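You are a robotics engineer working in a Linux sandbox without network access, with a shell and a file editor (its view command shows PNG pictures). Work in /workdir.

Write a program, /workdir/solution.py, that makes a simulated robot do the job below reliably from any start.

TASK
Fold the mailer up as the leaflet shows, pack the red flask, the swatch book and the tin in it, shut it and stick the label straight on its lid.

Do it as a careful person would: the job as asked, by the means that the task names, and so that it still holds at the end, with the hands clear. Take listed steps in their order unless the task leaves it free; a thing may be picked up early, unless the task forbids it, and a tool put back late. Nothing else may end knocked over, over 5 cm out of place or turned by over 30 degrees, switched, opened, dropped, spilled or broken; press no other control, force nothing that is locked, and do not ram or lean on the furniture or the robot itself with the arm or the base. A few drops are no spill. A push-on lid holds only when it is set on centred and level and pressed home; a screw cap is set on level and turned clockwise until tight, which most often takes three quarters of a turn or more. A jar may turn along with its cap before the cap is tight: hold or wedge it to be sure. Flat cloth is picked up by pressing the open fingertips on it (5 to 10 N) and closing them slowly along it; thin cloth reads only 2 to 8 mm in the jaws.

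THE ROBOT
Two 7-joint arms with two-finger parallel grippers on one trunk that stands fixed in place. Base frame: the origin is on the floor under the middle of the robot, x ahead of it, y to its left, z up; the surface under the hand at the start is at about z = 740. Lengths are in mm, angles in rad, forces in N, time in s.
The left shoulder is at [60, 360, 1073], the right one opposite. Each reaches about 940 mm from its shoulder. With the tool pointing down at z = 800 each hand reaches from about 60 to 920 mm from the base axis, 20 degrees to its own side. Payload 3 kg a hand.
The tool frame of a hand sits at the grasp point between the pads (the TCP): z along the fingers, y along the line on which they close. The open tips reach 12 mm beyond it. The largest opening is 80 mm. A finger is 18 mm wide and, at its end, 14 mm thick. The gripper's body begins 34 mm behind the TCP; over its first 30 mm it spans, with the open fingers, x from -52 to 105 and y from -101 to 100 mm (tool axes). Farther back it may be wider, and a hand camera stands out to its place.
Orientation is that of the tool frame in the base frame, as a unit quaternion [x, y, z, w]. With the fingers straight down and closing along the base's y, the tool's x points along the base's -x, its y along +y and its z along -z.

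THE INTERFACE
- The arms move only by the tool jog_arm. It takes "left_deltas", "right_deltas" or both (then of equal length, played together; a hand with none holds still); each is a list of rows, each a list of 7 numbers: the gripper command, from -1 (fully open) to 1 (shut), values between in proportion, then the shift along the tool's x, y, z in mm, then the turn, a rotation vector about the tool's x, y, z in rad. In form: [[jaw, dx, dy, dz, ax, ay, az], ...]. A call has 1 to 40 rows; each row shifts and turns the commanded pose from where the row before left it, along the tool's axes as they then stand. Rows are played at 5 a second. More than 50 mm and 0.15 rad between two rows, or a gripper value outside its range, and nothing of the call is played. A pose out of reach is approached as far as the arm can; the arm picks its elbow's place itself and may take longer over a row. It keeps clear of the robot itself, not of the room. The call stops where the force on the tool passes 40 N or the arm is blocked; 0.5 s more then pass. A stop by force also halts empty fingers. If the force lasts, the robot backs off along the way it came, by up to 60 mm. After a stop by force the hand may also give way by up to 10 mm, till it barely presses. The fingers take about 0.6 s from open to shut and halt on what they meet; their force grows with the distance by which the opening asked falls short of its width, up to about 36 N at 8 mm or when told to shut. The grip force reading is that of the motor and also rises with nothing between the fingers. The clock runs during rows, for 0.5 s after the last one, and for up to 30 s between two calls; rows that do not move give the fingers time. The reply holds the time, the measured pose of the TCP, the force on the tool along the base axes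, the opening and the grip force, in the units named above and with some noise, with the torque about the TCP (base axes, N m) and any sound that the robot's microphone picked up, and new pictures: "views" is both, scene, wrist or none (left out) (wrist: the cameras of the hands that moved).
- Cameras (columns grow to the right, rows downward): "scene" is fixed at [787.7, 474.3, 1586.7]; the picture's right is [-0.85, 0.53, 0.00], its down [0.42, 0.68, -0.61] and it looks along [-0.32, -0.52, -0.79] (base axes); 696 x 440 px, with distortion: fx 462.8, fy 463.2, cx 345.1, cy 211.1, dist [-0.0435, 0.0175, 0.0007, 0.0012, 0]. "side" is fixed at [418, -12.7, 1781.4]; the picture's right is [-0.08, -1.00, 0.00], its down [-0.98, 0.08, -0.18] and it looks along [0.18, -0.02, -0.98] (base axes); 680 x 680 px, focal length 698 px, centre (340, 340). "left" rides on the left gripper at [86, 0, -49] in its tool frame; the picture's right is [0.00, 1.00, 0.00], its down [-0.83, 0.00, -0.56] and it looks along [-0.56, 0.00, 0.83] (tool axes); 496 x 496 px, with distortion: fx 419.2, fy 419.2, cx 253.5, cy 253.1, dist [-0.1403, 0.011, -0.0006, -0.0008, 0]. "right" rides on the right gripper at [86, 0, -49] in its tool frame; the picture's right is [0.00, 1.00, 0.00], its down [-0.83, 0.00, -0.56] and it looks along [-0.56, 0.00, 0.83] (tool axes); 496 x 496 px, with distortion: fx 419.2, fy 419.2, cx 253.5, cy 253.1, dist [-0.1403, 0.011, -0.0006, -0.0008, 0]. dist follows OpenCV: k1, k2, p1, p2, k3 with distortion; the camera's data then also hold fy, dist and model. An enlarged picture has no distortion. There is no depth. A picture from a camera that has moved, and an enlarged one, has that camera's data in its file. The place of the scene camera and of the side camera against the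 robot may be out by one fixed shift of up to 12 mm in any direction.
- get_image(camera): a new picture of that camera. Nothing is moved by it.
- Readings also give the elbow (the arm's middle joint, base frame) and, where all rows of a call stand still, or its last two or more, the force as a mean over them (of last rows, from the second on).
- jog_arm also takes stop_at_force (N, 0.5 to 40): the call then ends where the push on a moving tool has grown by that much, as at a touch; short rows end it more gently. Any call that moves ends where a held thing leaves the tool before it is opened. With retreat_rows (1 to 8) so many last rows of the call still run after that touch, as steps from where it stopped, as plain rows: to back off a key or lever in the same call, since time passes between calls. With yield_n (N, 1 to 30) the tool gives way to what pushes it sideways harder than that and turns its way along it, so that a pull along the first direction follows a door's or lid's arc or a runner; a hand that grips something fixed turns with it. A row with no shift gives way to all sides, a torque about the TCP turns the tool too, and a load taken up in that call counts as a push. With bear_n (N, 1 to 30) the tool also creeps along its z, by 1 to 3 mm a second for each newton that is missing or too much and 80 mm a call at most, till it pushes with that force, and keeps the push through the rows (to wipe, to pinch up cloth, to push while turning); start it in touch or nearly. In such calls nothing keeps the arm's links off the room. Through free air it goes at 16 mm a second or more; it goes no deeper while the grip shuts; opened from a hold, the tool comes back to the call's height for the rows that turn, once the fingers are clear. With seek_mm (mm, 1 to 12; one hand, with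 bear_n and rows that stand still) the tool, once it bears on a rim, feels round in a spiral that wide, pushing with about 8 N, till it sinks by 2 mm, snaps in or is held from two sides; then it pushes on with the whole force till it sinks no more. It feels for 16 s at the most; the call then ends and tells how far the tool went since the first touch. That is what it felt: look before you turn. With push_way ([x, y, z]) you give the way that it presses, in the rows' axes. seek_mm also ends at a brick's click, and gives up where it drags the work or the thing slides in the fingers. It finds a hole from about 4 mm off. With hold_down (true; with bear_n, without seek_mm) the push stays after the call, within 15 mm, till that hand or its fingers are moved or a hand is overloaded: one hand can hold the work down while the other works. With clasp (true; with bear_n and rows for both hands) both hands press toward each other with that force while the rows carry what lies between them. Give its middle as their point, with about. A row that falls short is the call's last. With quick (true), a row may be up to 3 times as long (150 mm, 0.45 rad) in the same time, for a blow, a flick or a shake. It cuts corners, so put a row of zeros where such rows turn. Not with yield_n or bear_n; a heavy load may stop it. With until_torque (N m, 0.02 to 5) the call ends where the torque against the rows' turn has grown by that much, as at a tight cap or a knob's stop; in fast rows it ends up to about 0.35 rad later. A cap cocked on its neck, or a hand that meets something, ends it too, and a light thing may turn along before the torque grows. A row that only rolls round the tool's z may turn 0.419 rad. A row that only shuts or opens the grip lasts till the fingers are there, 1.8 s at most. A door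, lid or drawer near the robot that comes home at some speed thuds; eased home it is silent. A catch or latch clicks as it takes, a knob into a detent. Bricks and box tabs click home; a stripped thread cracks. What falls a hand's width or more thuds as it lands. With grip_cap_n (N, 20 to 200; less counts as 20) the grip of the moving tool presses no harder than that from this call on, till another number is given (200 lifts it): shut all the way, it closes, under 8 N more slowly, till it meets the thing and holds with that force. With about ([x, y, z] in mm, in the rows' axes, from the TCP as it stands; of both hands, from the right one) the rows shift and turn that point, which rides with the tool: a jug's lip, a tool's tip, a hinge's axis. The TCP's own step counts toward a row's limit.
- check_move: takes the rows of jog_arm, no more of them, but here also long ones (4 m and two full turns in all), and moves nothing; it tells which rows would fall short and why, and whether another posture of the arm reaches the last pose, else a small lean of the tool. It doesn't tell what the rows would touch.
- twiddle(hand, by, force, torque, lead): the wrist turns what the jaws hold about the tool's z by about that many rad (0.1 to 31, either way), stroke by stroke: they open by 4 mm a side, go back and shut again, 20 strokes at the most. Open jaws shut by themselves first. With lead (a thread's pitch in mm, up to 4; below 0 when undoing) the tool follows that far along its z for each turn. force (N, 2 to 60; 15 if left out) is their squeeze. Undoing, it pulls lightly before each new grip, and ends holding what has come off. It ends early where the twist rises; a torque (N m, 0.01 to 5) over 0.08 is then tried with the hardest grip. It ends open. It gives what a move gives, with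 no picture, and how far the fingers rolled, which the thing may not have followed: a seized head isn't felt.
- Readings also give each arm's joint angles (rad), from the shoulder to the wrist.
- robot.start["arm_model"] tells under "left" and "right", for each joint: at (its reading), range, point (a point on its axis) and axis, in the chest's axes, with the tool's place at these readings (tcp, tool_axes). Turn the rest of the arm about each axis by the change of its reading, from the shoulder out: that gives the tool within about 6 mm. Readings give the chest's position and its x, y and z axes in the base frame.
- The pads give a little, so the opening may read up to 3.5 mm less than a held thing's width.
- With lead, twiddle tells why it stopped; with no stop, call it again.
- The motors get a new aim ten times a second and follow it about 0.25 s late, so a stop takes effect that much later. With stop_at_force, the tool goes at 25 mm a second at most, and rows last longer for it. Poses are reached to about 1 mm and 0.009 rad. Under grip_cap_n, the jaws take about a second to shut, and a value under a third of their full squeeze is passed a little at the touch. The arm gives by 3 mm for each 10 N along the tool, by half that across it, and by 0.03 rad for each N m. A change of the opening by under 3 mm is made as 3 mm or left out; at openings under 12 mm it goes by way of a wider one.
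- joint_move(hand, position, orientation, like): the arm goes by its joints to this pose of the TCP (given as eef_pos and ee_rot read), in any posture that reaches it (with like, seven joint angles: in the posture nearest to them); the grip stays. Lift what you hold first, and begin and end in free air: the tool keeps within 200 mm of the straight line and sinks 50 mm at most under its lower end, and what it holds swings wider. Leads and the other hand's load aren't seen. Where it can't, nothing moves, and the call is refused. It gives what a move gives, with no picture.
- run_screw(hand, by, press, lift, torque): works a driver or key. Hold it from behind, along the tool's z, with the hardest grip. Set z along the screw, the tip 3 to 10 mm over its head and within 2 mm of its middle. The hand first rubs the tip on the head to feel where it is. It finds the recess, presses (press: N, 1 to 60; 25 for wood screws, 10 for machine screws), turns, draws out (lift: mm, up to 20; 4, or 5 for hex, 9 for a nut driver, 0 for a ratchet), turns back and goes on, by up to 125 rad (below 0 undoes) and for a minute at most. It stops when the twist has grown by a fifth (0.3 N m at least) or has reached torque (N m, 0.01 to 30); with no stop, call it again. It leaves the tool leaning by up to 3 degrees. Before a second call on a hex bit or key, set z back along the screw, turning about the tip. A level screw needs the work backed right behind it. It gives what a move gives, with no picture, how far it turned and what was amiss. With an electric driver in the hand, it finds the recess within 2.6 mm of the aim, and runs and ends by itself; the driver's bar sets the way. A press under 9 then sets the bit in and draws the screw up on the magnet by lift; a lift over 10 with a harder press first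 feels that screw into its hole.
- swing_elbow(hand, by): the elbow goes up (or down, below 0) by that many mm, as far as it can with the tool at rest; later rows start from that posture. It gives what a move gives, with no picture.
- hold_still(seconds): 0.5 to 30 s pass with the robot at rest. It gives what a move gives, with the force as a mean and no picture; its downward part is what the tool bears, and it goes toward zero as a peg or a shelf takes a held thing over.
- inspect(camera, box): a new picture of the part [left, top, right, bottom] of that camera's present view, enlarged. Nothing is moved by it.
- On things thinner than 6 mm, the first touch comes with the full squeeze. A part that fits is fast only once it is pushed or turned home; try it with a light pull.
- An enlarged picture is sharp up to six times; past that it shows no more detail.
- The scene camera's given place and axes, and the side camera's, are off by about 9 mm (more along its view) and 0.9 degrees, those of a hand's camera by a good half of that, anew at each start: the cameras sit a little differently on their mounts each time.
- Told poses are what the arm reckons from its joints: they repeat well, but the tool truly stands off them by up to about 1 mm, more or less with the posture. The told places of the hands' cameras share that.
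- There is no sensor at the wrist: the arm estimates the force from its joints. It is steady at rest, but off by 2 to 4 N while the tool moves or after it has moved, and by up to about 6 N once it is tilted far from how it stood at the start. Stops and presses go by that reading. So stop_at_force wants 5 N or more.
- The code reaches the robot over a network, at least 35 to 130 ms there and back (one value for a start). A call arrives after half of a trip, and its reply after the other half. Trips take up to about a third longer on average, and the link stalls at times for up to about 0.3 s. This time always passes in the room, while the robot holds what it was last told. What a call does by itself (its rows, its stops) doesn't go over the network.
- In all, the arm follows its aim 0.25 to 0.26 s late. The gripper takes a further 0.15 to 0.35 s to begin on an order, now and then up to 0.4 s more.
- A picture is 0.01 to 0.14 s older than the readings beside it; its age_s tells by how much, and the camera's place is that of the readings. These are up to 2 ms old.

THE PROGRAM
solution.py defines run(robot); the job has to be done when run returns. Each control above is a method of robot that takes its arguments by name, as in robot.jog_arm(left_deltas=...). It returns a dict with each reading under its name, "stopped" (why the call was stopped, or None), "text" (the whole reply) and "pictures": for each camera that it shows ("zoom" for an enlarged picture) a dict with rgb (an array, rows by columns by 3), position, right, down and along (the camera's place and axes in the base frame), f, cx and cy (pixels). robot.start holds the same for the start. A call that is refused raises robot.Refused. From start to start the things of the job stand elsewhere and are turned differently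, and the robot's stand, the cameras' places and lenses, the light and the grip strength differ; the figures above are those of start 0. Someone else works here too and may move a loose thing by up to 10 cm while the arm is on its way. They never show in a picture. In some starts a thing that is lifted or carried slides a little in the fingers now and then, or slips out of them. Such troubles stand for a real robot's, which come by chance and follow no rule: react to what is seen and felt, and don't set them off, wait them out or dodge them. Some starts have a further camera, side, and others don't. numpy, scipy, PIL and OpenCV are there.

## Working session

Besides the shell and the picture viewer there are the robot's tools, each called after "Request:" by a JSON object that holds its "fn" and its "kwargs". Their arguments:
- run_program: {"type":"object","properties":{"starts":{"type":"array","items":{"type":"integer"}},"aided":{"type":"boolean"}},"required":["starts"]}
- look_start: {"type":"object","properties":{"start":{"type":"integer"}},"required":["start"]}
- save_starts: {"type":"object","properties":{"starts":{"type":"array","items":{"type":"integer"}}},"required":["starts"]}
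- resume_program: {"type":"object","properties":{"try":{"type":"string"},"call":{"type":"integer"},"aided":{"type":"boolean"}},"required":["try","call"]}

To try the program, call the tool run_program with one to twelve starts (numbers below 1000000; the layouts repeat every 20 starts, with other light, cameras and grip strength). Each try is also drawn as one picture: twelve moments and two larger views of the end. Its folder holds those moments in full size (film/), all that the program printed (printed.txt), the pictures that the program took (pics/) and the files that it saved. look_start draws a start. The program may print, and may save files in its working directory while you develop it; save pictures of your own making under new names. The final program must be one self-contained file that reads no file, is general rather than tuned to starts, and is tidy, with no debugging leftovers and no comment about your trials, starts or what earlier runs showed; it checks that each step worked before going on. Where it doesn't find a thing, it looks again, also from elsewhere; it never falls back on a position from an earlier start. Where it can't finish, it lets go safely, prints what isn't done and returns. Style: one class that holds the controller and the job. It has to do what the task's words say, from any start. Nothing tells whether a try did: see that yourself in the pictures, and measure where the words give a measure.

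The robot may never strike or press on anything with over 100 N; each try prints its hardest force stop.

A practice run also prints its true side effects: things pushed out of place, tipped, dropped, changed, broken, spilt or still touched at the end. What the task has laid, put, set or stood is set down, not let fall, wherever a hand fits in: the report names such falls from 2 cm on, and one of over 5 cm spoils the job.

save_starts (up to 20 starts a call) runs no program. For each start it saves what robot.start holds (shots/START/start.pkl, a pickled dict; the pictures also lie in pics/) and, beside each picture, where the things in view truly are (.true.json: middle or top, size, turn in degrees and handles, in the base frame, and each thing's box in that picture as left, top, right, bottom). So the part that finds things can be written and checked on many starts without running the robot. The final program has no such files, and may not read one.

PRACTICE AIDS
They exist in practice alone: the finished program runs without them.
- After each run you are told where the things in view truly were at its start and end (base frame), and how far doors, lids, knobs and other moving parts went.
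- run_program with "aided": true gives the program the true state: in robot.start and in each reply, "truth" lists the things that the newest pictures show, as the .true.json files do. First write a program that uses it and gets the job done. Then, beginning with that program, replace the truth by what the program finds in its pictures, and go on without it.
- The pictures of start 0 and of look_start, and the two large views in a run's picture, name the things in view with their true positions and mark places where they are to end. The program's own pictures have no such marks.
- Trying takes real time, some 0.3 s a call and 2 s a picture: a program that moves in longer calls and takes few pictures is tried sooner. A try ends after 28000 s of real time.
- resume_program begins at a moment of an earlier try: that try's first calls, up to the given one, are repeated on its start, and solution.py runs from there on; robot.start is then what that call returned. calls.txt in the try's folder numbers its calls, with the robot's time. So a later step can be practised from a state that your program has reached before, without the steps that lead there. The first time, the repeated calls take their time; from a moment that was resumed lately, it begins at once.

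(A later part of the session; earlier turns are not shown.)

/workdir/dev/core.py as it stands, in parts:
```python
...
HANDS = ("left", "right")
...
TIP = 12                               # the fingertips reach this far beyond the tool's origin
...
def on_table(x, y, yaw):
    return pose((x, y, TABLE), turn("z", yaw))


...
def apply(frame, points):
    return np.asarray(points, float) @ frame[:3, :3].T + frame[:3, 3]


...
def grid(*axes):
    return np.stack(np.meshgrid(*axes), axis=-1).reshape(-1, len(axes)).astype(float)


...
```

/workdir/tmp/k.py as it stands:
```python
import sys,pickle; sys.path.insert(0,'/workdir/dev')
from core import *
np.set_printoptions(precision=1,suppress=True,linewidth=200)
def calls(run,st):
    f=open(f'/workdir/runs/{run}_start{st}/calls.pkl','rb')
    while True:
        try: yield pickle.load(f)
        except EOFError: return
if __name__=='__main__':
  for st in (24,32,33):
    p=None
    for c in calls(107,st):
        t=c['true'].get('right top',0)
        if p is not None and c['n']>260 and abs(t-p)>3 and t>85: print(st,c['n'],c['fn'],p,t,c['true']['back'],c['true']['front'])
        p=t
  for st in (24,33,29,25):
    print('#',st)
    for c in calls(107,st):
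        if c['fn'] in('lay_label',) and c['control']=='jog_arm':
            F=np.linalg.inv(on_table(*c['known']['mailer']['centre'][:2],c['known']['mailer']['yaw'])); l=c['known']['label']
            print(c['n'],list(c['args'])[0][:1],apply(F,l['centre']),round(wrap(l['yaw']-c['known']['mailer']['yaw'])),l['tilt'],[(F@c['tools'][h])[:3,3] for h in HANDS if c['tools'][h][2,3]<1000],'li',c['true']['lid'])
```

```bash
cd /workdir; cat > tmp/fb.py <<'E'
import sys,glob,re; sys.path.insert(0,'/workdir/tmp')
from k import *
np.set_printoptions(precision=1,suppress=True,linewidth=220)
for run in map(int,sys.argv[1:]):
  for d in sorted(glob.glob(f'/workdir/runs/{run}_start*')):
    st=int(d.split('start')[1]); seq=[]; prev=None; on=False
    for c in calls(run,st):
        on|=c['fn']=='fold_back'
        if c['fn']=='fold_ear' or c['n']>300: break
        if not on: continue
        if c['fn']=='find_edge' and (prev!='feel'): seq.append([[],[],[],None]); ph=0
        elif c['fn']=='find_edge': ph=1
        if c['fn']=='feel':
            h=list(c['args'])[0][:-7]; T=np.linalg.inv(on_table(*c['place']))@c['tools'][h]
            low=apply(T,grid((-9,9),(-c['opening'][h]/2-14,c['opening'][h]/2+14),(TIP,))); low=low[np.argsort(low[:,2])[:1]].mean(0)
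            seq[-1][ph].append(low[2] if ph==0 else (low[1],low[2])); seq[-1][3]=h[0]
        if c['fn']=='fold_back' and seq and len(seq[-1][2])<3 and c['control']=='jog_arm': seq[-1][2].append((round(c['true'].get('back',-99)),round(c['true'].get('lid',-99))))
        prev=c['fn']
    for s in seq: print(run,st,s[3],'z',np.array(s[0][-3:]),'edge y',np.array(s[1])[-1:,0],'z',np.array(s[1])[-3:,1],s[2])
E
python tmp/fb.py 109 113 115; grep -n "def tuck_edge" -A8 src/45_poses.py
```

```text
109 41 l z [0.4 0.3 0.3] edge y [269.1] z [2.  2.3 1.4] [(9, 34), (0, 12), (80, 35)]
109 42 l z [0.4 0.4 0.4] edge y [268.5] z [1.1 1.1 1.3] [(8, 36), (0, 13), (78, 37)]
109 43 l z [0.9 0.5 0.5] edge y [268.6] z [0.7 1.1 1.8] [(10, 35), (0, 12), (80, 36)]
109 44 l z [0.3 0.4 0.4] edge y [269.7] z [1.3 1.3 1.4] [(11, 33), (0, 11), (79, 36)]
109 47 l z [0.3 0.3 0.3] edge y [268.3] z [0.9 1.2 1.4] [(10, 35), (0, 12), (75, 41)]
109 50 l z [0.1 0.1 0.1] edge y [269.] z [1.6 1.6 1.8] [(11, 33), (0, 11), (80, 34)]
109 52 l z [-0.3 -0.3 -0.3] edge y [269.4] z [1.  1.2 1.4] [(10, 33), (0, 11), (79, 37)]
109 55 l z [0.6 0.6 0.6] edge y [269.1] z [1.2 1.2 1.2] [(8, 37), (0, 14), (72, 46)]
109 56 l z [0.4 0.4 0.5] edge y [269.2] z [2.  0.8 1. ] [(9, 35), (0, 12), (79, 36)]
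109 57 l z [0.3 0.3 0.3] edge y [268.8] z [1.3 1.4 1.5] [(10, 34), (0, 12), (77, 38)]
109 59 l z [ 0.2 -0.   0. ] edge y [268.7] z [1.6 1.6 1.6] [(10, 34), (0, 12), (81, 34)]
113 60 l z [-0.9 -0.9 -0.9] edge y [297.4] z [-0.4 -0.2  0.6] [(10, 34), (0, 12), (79, 36)]
113 61 l z [0.3 0.3 0.3] edge y [268.1] z [1.  1.6 0.9] [(9, 36), (0, 13), (78, 37)]
113 64 l z [0.4 0.3 0.2] edge y [269.3] z [1.5 1.5 1.3] [(10, 34), (0, 12), (80, 35)]
113 65 l z [0.8 0.8 0.8] edge y [269.8] z [2.5 2.5 2.8] [(10, 34), (0, 11), (77, 39)]
113 66 l z [1. 1. 1.] edge y [266.8] z [2.2 2.5 2. ] [(8, 36), (0, 13), (75, 41)]
113 68 l z [0.5 0.4 0.4] edge y [268.7] z [2.  2.  1.9] [(9, 36), (0, 12), (79, 36)]
113 69 l z [0.3 0.3 0.3] edge y [269.2] z [1.6 2.1 1.8] [(10, 34), (0, 12), (77, 39)]
113 71 l z [-0.3 -0.3 -0.3] edge y [297.1] z [0.9 1.3 1.4] [(10, 34), (0, 11), (78, 37)]
113 73 l z [0.1 0.1 0.1] edge y [269.7] z [1.4 1.2 1.9] [(9, 36), (0, 13), (79, 37)]
113 74 l z [0.3 0.3 0.3] edge y [267.7] z [1.5 1.7 1.7] [(9, 36), (0, 12), (80, 35)]
113 77 l z [0.2 0.2 0.2] edge y [268.] z [1.2 1.2 1.2] [(9, 35), (0, 12), (76, 40)]
113 78 r z [0.7 0.7 0.7] edge y [270.5] z [0.8 0.9 0.7] [(9, 36), (0, 13), (78, 39)]
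115 80 l z [0.9 0.4 0.4] edge y [269.1] z [1.8 1.7 2.6] [(10, 34), (0, 12), (74, 42)]
115 81 l z [0.4 0.3 0.3] edge y [269.] z [2.  0.8 1.2] [(9, 36), (0, 12), (79, 36)]
115 82 l z [0. 0. 0.] edge y [268.1] z [1.4 1.1 1.5] [(9, 35), (0, 12), (75, 41)]
115 83 l z [-0.6 -0.6 -0.6] edge y [268.7] z [0.6 0.4 0.8] [(9, 35), (0, 12), (80, 34)]
115 85 l z [-0. -0.  0.] edge y [268.9] z [1.1 1.  1. ] [(9, 34), (0, 12), (76, 40)]
115 86 l z [-0. -0. -0.] edge y [268.3] z [0.9 1.2 0.6] [(8, 36), (0, 12), (78, 37)]
115 87 l z [0.3 0.4 0.4] edge y [268.2] z [1.5 1.6 1.8] [(10, 34), (0, 12), (73, 44)]
115 90 l z [0.6 0.7 0.7] edge y [267.5] z [2.  2.2 1.8] [(10, 34), (0, 11), (79, 36)]
115 92 l z [0. 0. 0.] edge y [269.7] z [0.2 0.3 1. ] [(9, 36), (0, 13), (78, 38)]
115 94 l z [0.4 0.4 0.4] edge y [268.7] z [1.6 0.8 0.9] [(9, 35), (0, 12), (78, 37)]
115 95 l z [0.3 0.3 0.3] edge y [268.9] z [1.5 1.6 1.3] [(8, 36), (0, 13), (76, 40)]
43:def tuck_edge(side, back, lid, tuck, squeeze):
44-    """The shut fingers' side against the free edge of the tuck."""
45-    (y, z), normal = on_chain(LID_CHAIN, (back, lid, tuck), 212.5)
46-    return pose((0, y + 1.5 * normal[0] + 14 - squeeze, z - 1.5 + TIP), upright(toward(side)))
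47-
48-
49-def behind_lid(y, z, lean=28):
50-    """The shut fingers' tip at y and z, leaning away from the box."""
51-    return touching((0, y, z), upright(90, -lean), (-7, 0, TIP))
```

```bash
cd /workdir; cut -c1-250 runs/115_start95/log.txt | sed -n 1,60p; cat src/70_plan.py src/40_zones.py
```

```text
== 0 finding the things (call 0, t=0, 05:19)
== 1 the front wall (call 15, t=26, 05:20)
[19] t=42 look q=0.90 fr+12 |  err [ 0.1 -0.4  0.5]
  front ('left', 28) [-1.  0. -0.] [ 0.  -0.1 -1. ]
[29] t=64 look q=0.87 fr+7 |  err [ 0.6 -0.7  0.5]
  edge [2.  0.5]
[72] t=144 look q=0.95  | fr=80 err [-0.1  0.2  0.5]
== 2 the back wall (call 72, t=144, 05:22)
  back ('left', array([380., -40., -15.])) 4
  spot[77] red flask 0.89 [577.5 167.  281.5] [-0.5 -2. ]
  spot[79] red flask 0.76 [576.  166.5 281.5] [-2.  -2.5]
  aside red flask [578.5 168.5 282. ] [612. 180. -90.]
  bring [342. -37. -91.] -> [380. -40. -15.] left
[104] t=208 look q=0.87  | fr=80 err [ 0.7  0.4 -0.1]
  edge [-0.   0.6]
[150] t=309 look q=0.80 rbe+13 lbe+12 | rbe=-13 li=-15 ba=84 lbe=-13 fr=70 err [-0.  -0.3  0. ]
== 3 the left ears (call 150, t=309, 05:25)
  bring [379. -39. -15.] -> [476.  -4. -83.] right
[164] t=340 look q=0.78 rbe+13 | rbe=-13 li=-15 ba=78 lbe=-13 fr=87 err [-1.4 -0.4  0.2]
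[179] t=389 look q=0.80 rbe+13 | rbe=-13 li=-15 ba=79 lbe=82 fr=87 lfe=80 err [-0.9  0.2  0.3]
== 4 the right side (call 179, t=389, 05:27)
[186] t=401 look q=0.84 rbe+13 | rbe=-13 li=-15 ba=79 lbe=82 fr=80 lfe=80 err [-1.1 -0.   0.3]
  spot[191] red flask 0.27 [584.  164.5  -3. ] [-18.   56.5]
  spot[196] red flask 0.67 [601.5 106.5 270. ] [-0.5 -1.5]
[198] t=442 TROUBLE the red flask is out of reach | rbe=-13 li=-15 ba=79 lbe=82 fr=80 lfe=80 err [-1.1 -0.   0.3]
  BACKOFF red flask
  bring [477.  -6. -83.] -> [337.  14. -83.] left
[214] t=473 look q=0.91 rbe+13 lfe+4 | rbe=-13 li=-15 ba=78 lbe=82 fr=80 lfe=80 err [-0.8 -0.2  0.4]
  spot[219] red flask 0.9 [601.5 106.5 268.5] [-0.5 -1.5]
  spot[221] red flask 0.78 [600.5 106.5 269. ] [-1.5 -1.5]
  aside red flask [601.5 106.5 270. ] [657. 150. -90.]
  strain[233] left 173 approach
[239] t=522 look q=0.78 rbe+13 lfe+4 | rbe=-13 li=-18 ba=73 lbe=82 fr=80 lfe=80 err [-0.9  0.1 -0.2]
[239] t=522 TROUBLE the mailer was moved | rbe=-13 li=-18 ba=73 lbe=82 fr=80 lfe=80 err [-0.9  0.1 -0.2]
== 4 the right side (call 241, t=525, 05:30)
[245] t=530 look q=0.83 rbe+13 lfe+5 | rbe=-13 li=-18 ba=73 lbe=82 fr=80 lfe=80 err [-1.5  0.5 -0.3]
[247] t=536 TROUBLE the mailer can't be carried there | rbe=-13 li=-18 ba=73 lbe=82 fr=80 lfe=80 err [-1.5  0.5 -0.3]
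== 4 the right side (call 248, t=536, 05:30)
[252] t=549 look q=0.84 rbe+13 lfe+5 | rbe=-13 li=-18 ba=73 lbe=82 fr=80 lfe=80 err [-1.3  0.5 -0.3]
[254] t=554 TROUBLE the mailer can't be carried there | rbe=-13 li=-18 ba=73 lbe=82 fr=80 lfe=80 err [-1.3  0.5 -0.3]
[255] t=554 END | rbe=-13 li=-18 ba=73 lbe=82 fr=80 lfe=80 err [-1.3  0.5 -0.3]
{'red flask': ([657.0, 149.0, 749.0], -90.0, 0), 'swatch book': ([379.0, 303.0, 748.0], 18.0, 0), 'tin': ([633.0, 291.0, 749.0], 9.0, 0), 'label': ([498.0, -296.0, 815.0], -93.0, 0)}

    # ------------------------------------------------------------------ planning

    def card_discs(self, every=5):
        """Discs along the edges of the mailer as it is folded now, in its own frame."""
        points = placed(EDGES[EDGES[:, 3] == 0][::every], (0, 0, 0), self.angles) - (0, 0, TABLE)
        return np.column_stack([points, np.full(len(points), 4)])

    def overlaps(self, spots):
        """For each set of discs: how deep they reach into each thing and into all that is fixed."""
        x, y, height, radius = np.moveaxis(spots, -1, 0)
        rows, columns = (np.clip(np.rint((v - MAP[0, 0, k]) / CELL), 0, MAP.shape[k] - 1).astype(int)
                         for k, v in enumerate((x, y)))
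        depths = {"fixed": np.where(height < 280, radius - self.room[rows, columns], -99).max(axis=-1)}
        for name, place in self.things.items():
            depths[name] = np.where(height < footprint(name)[-1], radius - gaps_to(name, place, x, y), -99).max(axis=-1)
        return depths

    def crowding(self, spots, item_cost=120, but=None):
        """What it costs to take up each set of discs: little for items, which can be put aside."""
        return sum(item_cost * (depth > -4) if name in ITEMS else 3 * (depth + 12).clip(0) ** 2
                   for name, depth in self.overlaps(spots).items() if name != but)

    def overhang(self, places, points, margin):
        """What it costs that these points of the mailer come near the table's front edge."""
        x = shifted(np.array([(*point, 0, 0) for point in points]), places)[..., 0].min(axis=1)
        return 3 * (self.edge + margin - x).clip(0) ** 2

    def best_places(self, zone, ideal, spread):
        """Pairs of a cost and a place, turned by up to spread, for work in a zone."""
        yaws = ideal[2] + spread * np.linspace(-1, 1, 7)
        places = np.vstack([grid(np.arange(380, 681, 12), np.arange(-160, 261, 12), yaws), self.place])
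        places[-1, 2] = ideal[2] + np.clip(wrap(self.place[2] - ideal[2]), -spread, spread)
        way = np.linalg.norm((places - self.place)[:, :2], axis=1) + 2 * np.abs(wrap(places[:, 2] - self.place[2]))
        costs = (self.crowding(shifted(np.vstack([zone, self.card_discs(8)]), places))
                 + self.overhang(places, grid((-93, 93), (-57, 57)), 25)
                 + 0.002 * (((places - ideal) * (1, 0.7, 5)) ** 2).sum(axis=1) + 0.2 * way + 20 * (way > 4))
        return unlike(costs, places, 40)

    def places_for_back(self, hand):
        return self.best_places(discs(BACK_ZONE), vec(470, -50 * SIDE[hand], -90 - 42 * SIDE[hand]), 33)

    def plan_back(self):
        """The lifting hand and the place of the mailer for raising the back wall."""
        options = []
        for hand in HANDS:
            hold, lift = back_paths(SIDE[hand])
            options += [(cost, [(OTHER[hand], hold, [lift], on_table(*place))], (hand, place))
                        for cost, place in self.places_for_back(hand)]
        return self.choose(options, "there is no place for raising the back wall")

    def place_for(self, zone, *ways):
        """Where the mailer has to lie, with its lid away from the robot, for work in a zone.

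        Each way to do that work is a cost and a list of works.
        """
        return self.choose([(cost + extra, [(*work, on_table(*place)) for work in works], place)
                            for cost, place in self.best_places(zone, WORK_PLACE, 21) for extra, works in ways],
                           "there is no place for the work")

    def way_to(self, goal):
        """Places along which the mailer gets to the goal, by way of one bend at the most."""
        goal = np.r_[goal[:2], self.place[2] + wrap(goal[2] - self.place[2])]
        spots = np.vstack([self.card_discs(8), discs(CARRY_ZONE)[::2]])
        bends = np.array([self.place + part * (goal - self.place) for part in (0.5, 0.15, 0.85)])
        bends = (bends[:, None] + grid((0, -60, 60), (0, -60, 60, 120), (0, -30, 30))).reshape(-1, 3)
        ways = np.array([ramp([self.place, bend, goal], (10, 10)) for bend in bends])
        costs = self.crowding(shifted(spots, ways), 0) + self.overhang(ways, [(0, 0)], 50)
        lengths = np.linalg.norm(np.diff(ways, axis=1) * (1, 1, 3), axis=2).sum(axis=1)
        swept = self.crowding(shifted(spots, ways).reshape(len(ways), -1, 4))
        return ways[(costs.reshape(len(ways), -1).mean(axis=1) + swept + 0.3 * lengths).argmin()]

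    def make_room(self, spots):
        """Puts aside the items that lie under these discs."""
        spots = spots.reshape(-1, 4)
        for _ in range(5):
            blocking = [name for name, depth in self.overlaps(spots).items() if name in ITEMS and depth > -3]
            if not blocking:
                return
            self.attempt(self.put_aside, max(blocking, key=lambda name: self.things[name][1]), spots)
        raise RuntimeError("there is no room on the table")


# The map of the table.
CELL, MAP_HALF, MAP_FRAME = 5, (500, 750), on_table(550, 0, 0)
MAP = np.dstack(np.meshgrid(np.arange(50, 1051, CELL), np.arange(-750, 751, CELL), TABLE, indexing="ij"))

WORK_PLACE = vec(550, 20, -90)         # where both arms reach all of the box best

# Zones that the mailer or the hands take up: X from and to, Y from and to, and the lowest height.
BLANK = [(-143, 143, -112, 112, 0), (-211, 211, -58, 58, 0), (-128, 128, 112, 215, 0), (-78, 78, 215, 270, 0)]
FRONT_ZONE = BLANK + [(-45, 45, -232, -112, 0)]
BACK_ZONE = [(-22, 22, 110, 425, 0), (-110, 110, 130, 400, 30), (-105, 105, -175, -20, 30)]
CARRY_ZONE = [(-80, 80, -160, 45, 55), (-170, 170, -75, -40, 55)]
EAR_ZONE = [(140, 245, 30, 95, 0), (80, 300, -175, 90, 30)]
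SIDE_ZONE = EAR_ZONE + [(200, 255, -20, 20, 0), (95, 345, -125, 50, 30), (95, 300, 50, 125, 30)]
CLOSING_ZONE = [(-460, -95, -110, 110, 40), (-460, 460, -45, 195, 85), (95, 180, -110, 0, 60),
                (-260, -150, 110, 205, 60), (150, 260, 65, 205, 60)]


def footprint(name):
    """The rectangle that a thing stands on, and its height; the label's is that of its feeder."""
    if name == "label":
        return -62, 62, -38, 106, 80
    return -ITEMS[name][0], ITEMS[name][0], -ITEMS[name][1], ITEMS[name][1], 20


def gaps_to(name, place, x, y):
    """How far points are from the footprint of a thing at a place."""
    (x0, x1, y0, y1, _), x, y, yaw = footprint(name), x - place[0], y - place[1], place[2]
    u, v = cos(yaw) * x + sin(yaw) * y, cos(yaw) * y - sin(yaw) * x
    return np.hypot(u, v) - x1 if name == "tin" else np.hypot(u - u.clip(x0, x1), v - v.clip(y0, y1))


def discs(zone, side=1):
    """Discs (x, y, height, radius) that cover a zone, mirrored to that side."""
    def middles(low, high):
        count = int((high - low) / 25) + 1
        return low + (np.arange(count) + 0.5) * (high - low) / count

    return np.array([(side * x, y, z, 13) for x0, x1, y0, y1, z in zone
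                     for x in middles(x0, x1) for y in middles(y0, y1)])


def shifted(spots, places):
    """The discs as they lie for each of many places (x, y, yaw)."""
    x, y, yaw = np.reshape(places, (-1, 3)).T[..., None]
    u, v, height, radius = spots.T
    return np.stack(np.broadcast_arrays(x + cos(yaw) * u - sin(yaw) * v, y + sin(yaw) * u + cos(yaw) * v,
                                        height, radius), axis=-1).astype(np.float32)


def grid(*axes):
    return np.stack(np.meshgrid(*axes), axis=-1).reshape(-1, len(axes)).astype(float)


def unlike(costs, places, count):
    """So many pairs of a cost and a place: the cheapest first, and none like an earlier one."""
    best = []
    for _ in range(count):
        best.append((costs.min(), places[costs.argmin()]))
        costs = np.where(np.abs((places - best[-1][1]) * (1, 1, 3)).max(axis=1) < 35, np.inf, costs)
    return best


def hand_discs(tool, opening):
    """Discs that cover the fingers, body and camera of a hand."""
    parts = [(0, sign * (opening / 2 + 8), z, 10) for sign in (-1, 1) for z in (2, -16)]
    parts += [(0, y, -58, 24) for y in np.linspace(-80, 80, 7)] + [(90, 0, -66, 20), (-40, 0, -64, 18)]
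    parts += [(0, 0, z, 52) for z in (-130, -190, -250)]
    points, radii = apply(tool, np.array(parts)[:, :3]), np.array(parts)[:, 3]
    return np.column_stack([points[:, :2], points[:, 2] - TABLE - radii, radii])
```

View /workdir/runs/115_start95/film.png

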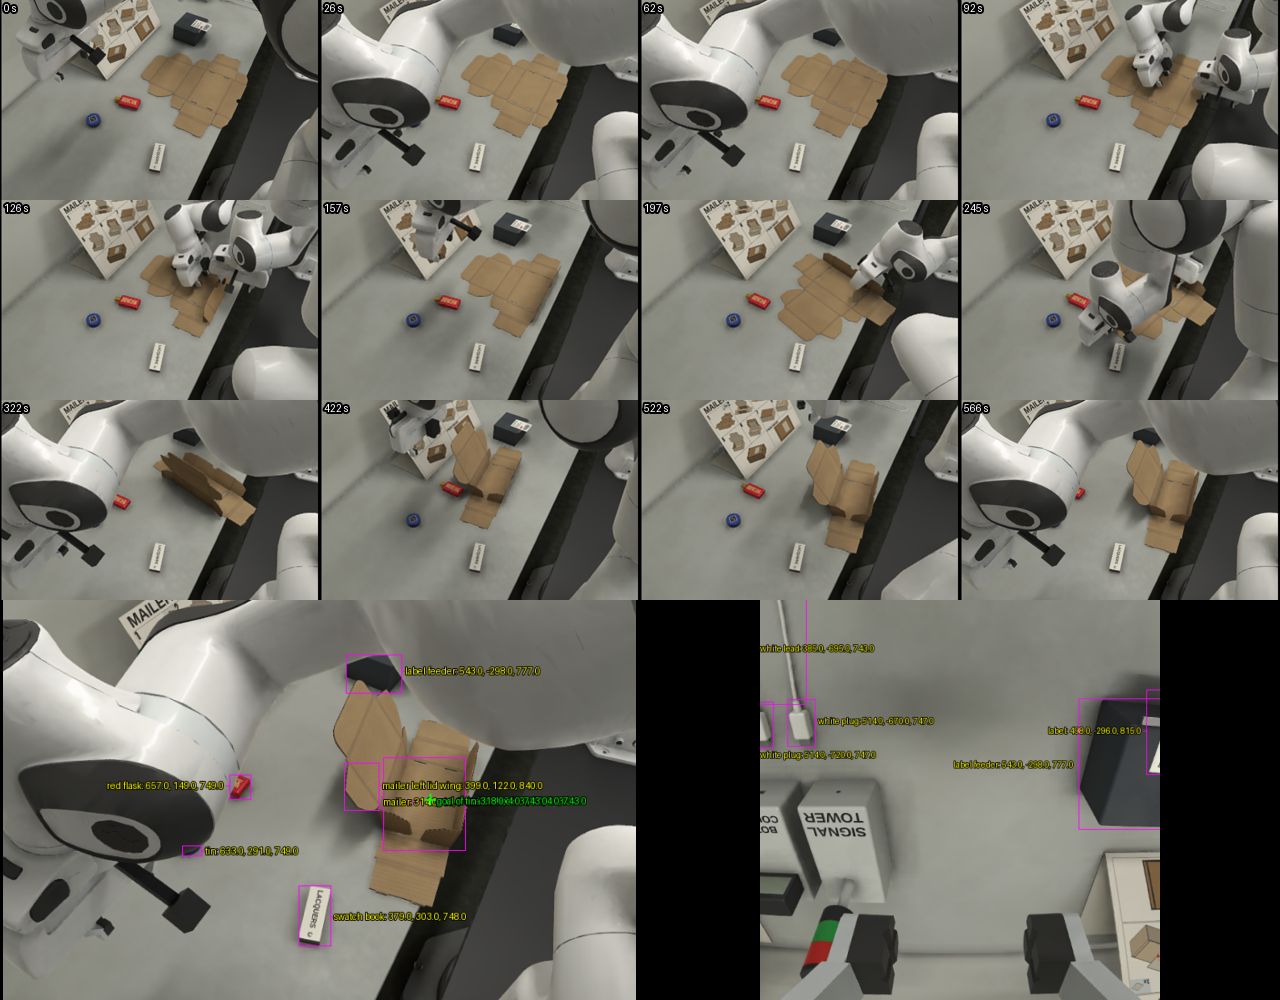

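```bash
cd /workdir; dev/T 115 95 198 256 ba,li,err | cut -c1-170; python - <<'E'
import sys; sys.path.insert(0,'/workdir/tmp')
from k import *
for c in calls(115,95):
    if 205<c['n']<241: print(c['n'],c['fn'],c['known']['mailer']['centre'],c['known']['mailer']['yaw'],c['true']['back'],[c['tools'][h][:3,3] for h in HANDS])
E
```

```text
[198] swing:859 li=-15 ba=79 err [-1.1 -0. 0.3] joi gap 507
travel left strain 2 off 0.3 0.008 [-0.4 -0.3 0. 2.5 0. 0.9 -0.3]
[199] make_room:1289 li=-15 ba=79 err [-1.1 -0. 0.3] get gap 507
[200] swing:859 li=-15 ba=79 err [-1.1 -0. 0.3] joi gap 151
[201] approach:1114 l:[88 -61 131] F[1 -1 2] o50 li=-15 ba=79 err [-1.1 -0. 0.3] g 203
travel left strain 9 off 0.8 0.005 [0.2 0.8 0.9 1.8 -0.8 1.3 -3.2]
[202] approach:1115 l:[88 -61 131] F[1 -1 2] o50 li=-15 ba=79 err [-1.1 -0. 0.3] get gap 203
[203] take_hold:1555 l:[56 -61 36] F[4 -2 0] o50 li=-15 ba=79 err [-1.1 -0. 0.3] g 278
[204] take_hold:1556 l:[55 -58 36] F[3 -3 -1] o20 li=-15 ba=79 err [-1.1 -0. 0.3] g 278
[205] take_hold:1557 l:[55 -58 36] F[1 -3 0] o3 li=-15 ba=78 err [-0.1 -0.2 0.3] g 278
[206] take_along:1591 l:[19 -194 40] F[1 0 -1] o3 li=-15 ba=78 err [-37.1 -135.8 0.3] g 227
[207] take_along:1593 l:[55 -57 37] F[2 0 -1] o3 li=-15 ba=78 err [-1. 0.9 0.3] g 228
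[208] let_go:1564 l:[55 -57 37] F[2 0 -1] o40 li=-15 ba=78 err [-1. 0.9 0.3] g 228
[209] let_go:1565 l:[55 -57 87] F[2 -4 -2] o40 li=-15 ba=78 err [-1. 0.9 0.3] g 228
[210] rise:851 li=-15 ba=78 err [-1. 0.9 0.3] g 219
[211] swing:859 li=-15 ba=78 err [-1. 0.9 0.3] joi gap 350
travel left strain 6 off 0.7 0.005 [0.7 -0.7 -0. 2.5 -0. 1.4 -0.4]
[212] outlooks:1090 li=-15 ba=78 err [-1. 0.9 0.3] get gap 350
[213] swing:859 li=-15 ba=78 err [-1. 0.9 0.3] joi gap 128
travel right strain 2 off 0.6 0.004 [0.8 -0.6 0. 2.5 -0. 1.3 -0.3]
[214] outlooks:1090 li=-15 ba=78 err [-1. 0.9 0.3] get gap 128
[215] swing:859 li=-15 ba=78 err [-0.8 -0.2 0.4] joi gap 363
travel right strain 2 off 0.4 0.003 [-0.2 -0.3 -0.1 2.5 -0. 0.9 -0.3]
[216] swing:859 li=-15 ba=78 err [-0.8 -0.2 0.4] joi gap 530
travel left strain 2 off 0.7 0.004 [-0.2 -0.3 -0.1 2.5 -0. 0.9 -0.3]
[217] swing:859 li=-15 ba=78 err [-0.8 -0.2 0.4] joi gap 377
[218] reach_for:1342 l:[-63 261 103] F[2 -1 -1] o58 li=-15 ba=78 err [-0.8 -0.2 0.4] g 412
travel left strain 2 off 0.9 0.004 [0.4 0.5 0. 2.1 -0. 0.6 0.5]
[219] reach_for:1343 l:[-63 261 103] F[2 -1 -1] o58 li=-15 ba=78 err [-0.8 -0.2 0.4] get gap 412
[220] pick_up:1364 l:[-64 261 46] F[2 0 2] o58 li=-15 ba=78 err [-0.8 -0.2 0.4] g 436
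[221] is_still_there:1356 l:[-64 261 46] F[2 0 2] o58 li=-15 ba=78 err [-0.8 -0.2 0.4] get gap 436
[222] pick_up:1367 l:[-63 260 18] F[0 -3 0] o58 li=-18 ba=74 err [7.4 -25.3 3.4] g 446
[223] pick_up:1368 l:[-63 260 18] F[0 -3 0] o43 li=-18 ba=74 err [7.4 -25.3 3.4] g 447
[224] pick_up:1370 l:[-63 260 44] F[3 0 0] o44 li=-18 ba=73 err [7.4 -25.3 3.4] g 436
[225] put_aside:1413 l:[-100 320 44] F[0 0 -1] o44 li=-18 ba=73 err [7.4 -25.3 3.4] g 471
[226] put_aside:1414 l:[-99 320 24] F[1 -4 1] o44 li=-18 ba=73 err [7.4 -25.3 3.4] g 478
[227] put_aside:1415 l:[-99 321 18] F[2 -2 0] o44 li=-18 ba=73 err [7.4 -25.3 3.4] g 479
[228] put_aside:1416 l:[-99 321 18] F[2 -2 0] o58 li=-18 ba=73 err [7.4 -25.3 3.4] g 479
[229] put_aside:1417 l:[-100 320 102] F[0 -2 0] o58 li=-18 ba=73 err [7.4 -25.3 3.4] g 451
[230] rise:851 li=-18 ba=73 err [7.4 -25.3 3.4] g 418
[231] swing:859 li=-18 ba=73 err [7.4 -25.3 3.4] joi gap 518
travel left strain 2 off 1.0 0.006 [-0.4 -0.3 0. 2.5 0. 0.9 -0.3]
[232] swing:859 li=-18 ba=73 err [7.4 -25.3 3.4] joi gap 395
[233] approach:1114 l:[-88 -61 130] F[1 -3 0] o50 li=-18 ba=73 err [7.4 -25.3 3.4] g 317
travel left strain 173 off 0.7 0.006 [0.6 -0.2 0.6 2.9 1.4 0.1 -1.7]
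[234] approach:1115 l:[-88 -61 130] F[1 -3 0] o50 li=-18 ba=73 err [7.4 -25.3 3.4] get gap 317
[235] rise:851 li=-18 ba=73 err [7.4 -25.3 3.4] g 366
[236] swing:859 li=-18 ba=73 err [7.4 -25.3 3.4] joi gap 365
travel left strain 2 off 0.7 0.004 [0.7 -0.7 -0. 2.5 -0. 1.4 -0.4]
[237] outlooks:1090 li=-18 ba=73 err [7.4 -25.3 3.4] get gap 365
[238] swing:859 li=-18 ba=73 err [7.4 -25.3 3.4] joi gap 390
travel left strain 2 off 0.6 0.004 [0.6 -0.3 -0. 2.2 -0.1 1.2 -1.6]
[239] outlooks:1090 li=-18 ba=73 err [7.4 -25.3 3.4] get gap 390
[240] li=-18 ba=73 err [-0.9 0.1 -0.2] get gap 390
[241] swing:859 li=-18 ba=73 err [-0.9 0.1 -0.2] joi gap 520
travel left strain 3 off 1.2 0.004 [-0.3 -0.3 0. 2.5 0. 0.9 -0.3]
[242] swing:859 li=-18 ba=73 err [-0.9 0.1 -0.2] joi gap 353
travel left strain 2 off 0.2 0.005 [0.8 -0.7 0. 2.5 -0. 1.4 -0.4]
[243] outlooks:1090 li=-18 ba=73 err [-0.9 0.1 -0.2] get gap 353
[244] swing:859 li=-18 ba=73 err [-0.9 0.1 -0.2] joi gap 133
travel right strain 2 off 0.6 0.004 [0.8 -0.7 0. 2.5 -0. 1.3 -0.3]
[245] outlooks:1090 li=-18 ba=73 err [-0.9 0.1 -0.2] get gap 133
[246] swing:859 li=-18 ba=73 err [-1.5 0.5 -0.3] joi gap 355
travel right strain 2 off 0.5 0.004 [-0.2 -0.3 -0.1 2.5 -0. 0.9 -0.3]
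[247] swing:859 li=-18 ba=73 err [-1.5 0.5 -0.3] joi gap 532
travel left strain 2 off 0.7 0.003 [-0.2 -0.3 -0.1 2.5 -0. 0.9 -0.3]
[248] li=-18 ba=73 err [-1.5 0.5 -0.3] get gap 532
[249] swing:859 li=-18 ba=73 err [-1.5 0.5 -0.3] joi gap 353
travel left strain 2 off 0.7 0.007 [0.8 -0.7 0. 2.5 -0. 1.4 -0.4]
[250] outlooks:1090 li=-18 ba=73 err [-1.5 0.5 -0.3] get gap 353
[251] swing:859 li=-18 ba=73 err [-1.5 0.5 -0.3] joi gap 133
travel right strain 2 off 0.7 0.002 [0.8 -0.7 0. 2.5 -0. 1.4 -0.3]
[252] outlooks:1090 li=-18 ba=73 err [-1.5 0.5 -0.3] get gap 133
[253] swing:859 li=-18 ba=73 err [-1.3 0.5 -0.3] joi gap 352
travel right strain 2 off 0.6 0.003 [-0.2 -0.3 -0.1 2.5 -0. 0.9 -0.3]
[254] swing:859 li=-18 ba=73 err [-1.3 0.5 -0.3] joi gap 531
travel left strain 2 off 0.7 0.007 [-0.2 -0.3 -0.1 2.5 -0. 0.9 -0.3]
[255] li=-18 ba=73 err [-1.3 0.5 -0.3] get gap 531
206 take_along [338.0, 15.0, 743.0] -83.0 77.6 [array([286.3, -47.1, 780. ]), array([ 480.2, -499.7, 1029.8])]
207 take_along [338.0, 15.0, 742.0] -83.0 77.6 [array([286.8, -47.1, 777.4]), array([ 480.1, -499.7, 1029.9])]
208 let_go [338.0, 15.0, 741.0] -83.0 77.7 [array([286.8, -47.1, 777.4]), array([ 480.1, -499.7, 1029.8])]
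209 let_go [338.0, 15.0, 741.0] -83.0 77.7 [array([286.5, -47.6, 826.9]), array([ 480.2, -499.7, 1029.8])]
210 rise [338.0, 15.0, 741.0] -83.0 77.7 [array([ 286. ,  -47. , 1005.8]), array([ 480. , -499.6, 1029.8])]
211 swing [338.0, 15.0, 741.0] -83.0 77.7 [array([ 313.1,  139. , 1135.2]), array([ 480.1, -499.7, 1029.9])]
212 outlooks [338.0, 15.0, 741.0] -83.0 77.7 [array([ 313.1,  139. , 1135.2]), array([ 480.1, -499.7, 1029.9])]
213 swing [338.0, 15.0, 741.0] -83.0 77.7 [array([ 313.1,  138.8, 1135.1]), array([ 313.8, -111. , 1135.2])]
214 outlooks [338.0, 15.0, 741.0] -83.0 77.7 [array([ 313.1,  138.8, 1135.1]), array([ 313.8, -111. , 1135.2])]
215 swing [338.0, 15.0, 741.0] -83.0 77.7 [array([ 313.2,  138.9, 1135.1]), array([ 480.2, -500.3, 1030.1])]
216 swing [338.0, 15.0, 741.0] -83.0 77.7 [array([ 479.9,  500.6, 1029.7]), array([ 480.4, -499.5, 1030. ])]
217 swing [338.0, 15.0, 741.0] -83.0 77.7 [array([ 589.5,  107.3, 1004.9]), array([ 480.1, -499.9, 1030.1])]
218 reach_for [338.0, 15.0, 741.0] -83.0 77.7 [array([590.2, 107. , 843. ]), array([ 479.9, -499.9, 1030.3])]
219 reach_for [338.0, 15.0, 741.0] -83.0 77.7 [array([590.2, 107. , 843. ]), array([ 479.9, -499.9, 1030.3])]
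220 pick_up [338.0, 15.0, 741.0] -83.0 77.7 [array([589.8, 107.6, 786. ]), array([ 479.9, -499.9, 1030.2])]
221 is_still_there [338.0, 15.0, 741.0] -83.0 77.7 [array([589.8, 107.6, 786. ]), array([ 479.9, -499.9, 1030.2])]
222 pick_up [314.0, 4.0, 747.0] -80.0 73.7 [array([589.6, 106.8, 757.8]), array([ 480.1, -499.9, 1030.1])]
223 pick_up [314.0, 4.0, 747.0] -80.0 73.7 [array([589.5, 106.7, 757.8]), array([ 480.1, -499.9, 1030.1])]
224 pick_up [314.0, 4.0, 741.0] -80.0 73.4 [array([589.4, 106.7, 784.3]), array([ 480.1, -499.9, 1030.1])]
225 put_aside [314.0, 4.0, 741.0] -80.0 73.4 [array([644.9, 150.2, 783.7]), array([ 480.2, -499.8, 1030.2])]
226 put_aside [314.0, 4.0, 741.0] -80.0 73.4 [array([645.1, 149.7, 764. ]), array([ 480.1, -499.9, 1030.2])]
227 put_aside [314.0, 4.0, 741.0] -80.0 73.4 [array([645.3, 149.7, 758. ]), array([ 480.1, -499.9, 1030.1])]
228 put_aside [314.0, 4.0, 741.0] -80.0 73.4 [array([645.3, 149.7, 758. ]), array([ 480.1, -499.9, 1030.1])]
229 put_aside [314.0, 4.0, 741.0] -80.0 73.4 [array([644.7, 150.4, 842.5]), array([ 480.2, -499.9, 1030.1])]
230 rise [314.0, 4.0, 741.0] -80.0 73.4 [array([ 644.6,  150.5, 1005. ]), array([ 480.3, -499.8, 1030.1])]
231 swing [314.0, 4.0, 741.0] -80.0 73.4 [array([ 480.3,  499.1, 1029.8]), array([ 480. , -499.9, 1030.1])]
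232 swing [314.0, 4.0, 741.0] -80.0 73.4 [array([ 267.3,   94.4, 1004.8]), array([ 480.2, -499.9, 1030.1])]
233 approach [314.0, 4.0, 741.0] -80.0 73.4 [array([267.3,  94.2, 869.5]), array([ 479.9, -499.8, 1029.9])]
234 approach [314.0, 4.0, 741.0] -80.0 73.4 [array([267.3,  94.2, 869.5]), array([ 479.9, -499.8, 1029.9])]
235 rise [314.0, 4.0, 741.0] -80.0 73.4 [array([ 267.8,   95.3, 1004.8]), array([ 479.7, -499.8, 1030. ])]
236 swing [314.0, 4.0, 741.0] -80.0 73.4 [array([ 315.5,  139.6, 1133.6]), array([ 479.9, -499.8, 1030. ])]
237 outlooks [314.0, 4.0, 741.0] -80.0 73.4 [array([ 315.5,  139.6, 1133.6]), array([ 479.9, -499.8, 1030. ])]
238 swing [314.0, 4.0, 741.0] -80.0 73.4 [array([ 453.2,  127. , 1133.6]), array([ 479.9, -499.9, 1030. ])]
239 outlooks [314.0, 4.0, 741.0] -80.0 73.4 [array([ 453.2,  127. , 1133.6]), array([ 479.9, -499.9, 1030. ])]
240  [314.0, 4.0, 741.0] -80.0 73.4 [array([ 453.2,  127. , 1133.6]), array([ 479.9, -499.9, 1030. ])]
```

```bash
cd /workdir; grep -n "== 13" -A14 runs/115_start82/log.txt | cut -c1-140 | head -30; dev/LT 115 82 l 2>&1 | cut -c1-200 | head -70; grep -n "def label_hands" -B3 -A60 src/45_poses.py
```

```text
75:== 13 the label (call 550, t=1132, 05:46)
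76-  spot[553] label 0.77 [ 555. -429.  266.] [1. 1.]
77-  peelings [(2, 50), (36, 58), (57, 35), (376, 65)]
78-  spot[561] label 0.82 [ 555.  -429.5  266.5] [1.  0.5]
79-  !![565] stopped in row 11 (right hand): the force on the tool passed its limit at 40 N (the readings are from after the stop); the comm
80-  !![567] stopped in row 15 (right hand): the held thing left the tool; the commanded pose is now the measured one
81-  spot[570] label 0.33 [ 567.5 -426.    -3. ] [45.5 96. ]
82-[576] t=1178 look q=0.99 lt-6 ll+4 | rbe=90 rwi=96 rt=88 rl=92 rwa=90 ba=91 li=92 tu=88 rfe=90 lbe=90 lwa=90 lwi=96 lt=90 ll=90 fr=89 lfe
83-  spot[597] label 0.67 [463.7 -50.  108. ] [-0.3  1. ]
84-  spot[601] label 0.78 [464.7 -50.5 287. ] [0.7 0.5]
85-  spot[605] label 0.77 [464.7 -50.5 287.5] [0.7 0.5]
86-[605] t=1232 TROUBLE the label isn't straight on the lid r:[  37 -124  189] F[-4  4  2] o16 | rbe=90 rwi=96 rt=88 rl=92 rwa=90 ba=91 li=9
87:== 13 the label (call 612, t=1246, 05:49)
88-  spot[614] label 0.54 [ 659.5 -368.5   88. ] [ 195.5 -317.5]
89-  spot[616] label 0.44 [ 519.5 -439.5  178. ] [  55.5 -388.5]
90-  spot[618] label 0.55 [ 667.5 -469.    39. ] [ 203.5 -418. ]
91-  spot[620] label 0.47 [ 601. -318.  191.] [ 137. -267.]
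92-[625] t=1268 look q=0.99 lt-6 ll+4 | rbe=90 rwi=96 rt=88 rl=92 rwa=90 ba=91 li=92 tu=88 rfe=90 lbe=90 lwa=90 lwi=95 lt=90 ll=90 fr=89 lfe
93-  spot[646] label 0.67 [463.2 -49.9 108. ] [-0.8  1.1]
94-  spot[650] label 0.78 [464.7 -49.9 287. ] [0.7 1.1]
95-  spot[654] label 0.77 [464.7 -50.4 287.5] [0.7 0.6]
96-[654] t=1322 TROUBLE the label isn't straight on the lid r:[  37 -124  189] F[-3  4  3] o16 | rbe=90 rwi=95 rt=88 rl=92 rwa=90 ba=91 li=9
97:== 13 the label (call 661, t=1336, 05:51)
98-  spot[663] label 0.55 [ 658.5 -368.5   88. ] [ 194.5 -317.5]
99-  spot[665] label 0.55 [ 670.  -393.5  141. ] [ 206.  -342.5]
100-  spot[667] label 0.54 [ 668.5 -470.    37. ] [ 204.5 -419. ]
101-  spot[669] label 0.47 [ 599.5 -318.   191.5] [ 135.5 -267. ]
102-[674] t=1357 look q=0.99 rt-4 lt-6 ll+4 | rbe=90 rwi=95 rt=88 rl=92 rwa=90 ba=91 li=92 tu=88 rfe=90 lbe=90 lwa=90 lwi=95 lt=90 ll=90 fr=
103-  spot[695] label 0.67 [463.7 -49.7 108. ] [-0.3  1.3]
104-  spot[699] label 0.78 [464.7 -49.7 287. ] [0.7 1.3]
318 ask 14.0 o 14.4 -89 1 31 F 0 1 3 | wall 89.6 top 77.6 lin 101.5 back 88.1 front 87.7 be 90 fe 90
319 ask 9.1 o 9.6 -90 1 31 F -2 3 3 | wall 89.7 top 79.4 lin 101.0 back 88.1 front 87.7 be 90 fe 90
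325 ask 14.0 o 13.4 -90 1 30 F 1 3 2 | wall 89.5 top 88.9 lin 90.3 back 88.1 front 90.0 be 90 fe 90
331 ask 34.0 o 33.6 -90 1 31 F 1 1 2 | wall 89.5 top 89.5 lin 89.8 back 88.1 front 88.6 be 90 fe 90
332 ask 34.0 o 33.6 -90 1 110 F 0 3 2 | wall 89.5 top 89.5 lin 89.8 back 88.1 front 88.6 be 90 fe 90
171-    return pose(point, rotation), opening
172-
173-
174:def label_hands(slant):
175-    """The hand that grips the label at a slant, and the one that presses it on."""
176-    return HANDS[::-1] if slant > 0 else HANDS
177-
178-
179-def label_x(slant):
180-    """Where the label goes: as in the leaflet, or farther out where the hand needs the room."""
181-    return 37 if slant > 55 else 22
182-
183-
184-def label_lay(slant, y, z, pitch, opening=0):
185-    """The same grip over the lid of the shut box."""
186-    return posed(pose((label_x(slant), -42, 56.3)), label_grip(slant, y, z, pitch, opening))[0]
187-
188-
189-def label_press(slant, x, y, z, tilt=None):
190-    """The other hand's fingertips, x to their own side of the label's middle, and clear of the first hand."""
191-    side = -np.sign(slant)
192-    return level(side, (label_x(slant) + side * x, y, z), tilt or (52 if slant > 40 else 60))
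193-
194-
195-def box_rest(x, z):
196-    """The left hand's fingers lying on the left side of the box."""
197-    return level(-1, (-x, 0, z), 82)
198-
199-
200-# The main poses that a hand goes through in a piece of work; its posture is chosen by them.
201-
202-def back_paths(side):
203-    return ([back_hold(-25, 100), back_hold(-36, 17)],
204-            [raised(tuck_edge(side, 0, 0, 0, -12), 60), tuck_edge(side, 0, 0, 0, 0), lid_swing(6, 222),
205-             *map(lid_swing, (35, 70, 88, 102, 70, 40)), behind_lid(240, 30), behind_lid(136, 10),
206-             back_push(100), back_push(155)])
207-
208-
209-def ear_start(side, end, wall):
210-    return ear_push(side, end, wall, 0, gap=6, radius=66 if end > 0 else 42)[0]
211-
212-
213-def ear_path(side, end):
214-    return [raised(ear_start(side, end, 80), 50)] + [ear_push(side, end, 80, angle) for angle in (0, 40, 90, 140)]
215-
216-
217-def tipping_path(side):
218-    return [tipped(side, angle) @ wall_grip(-side, -57.7, 36) for angle in (0, 30, 62, 30, 0)]
219-
220-
221-def side_path(side):
222-    return [inner_finger(side, (235, 0, 130), 0), flap_edge(side, 22, -14, 15), flap_edge(side, 70, 3, 22),
223-            flap_pinch(side, 102, 46, 56, 22), flap_pinch(side, 97, 27, 28, -8), astride(side, 25)]
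224-
225-
226-def wing_path(side):
227-    return [wing_push(side, 0, gap=15, radius=110, tilt=45, height=110), wing_push(side, 0, gap=15, radius=70),
228-            wing_push(side, 80), wing_push(side, 161, 14.4)]
229-
230-
231-def tuck_path(side):
232-    return [tuck_grip(side, above=55), *[tuck_grip(side, 72), tuck_push(122)] * (side > 0), tuck_grip(side)]
233-
234-
```

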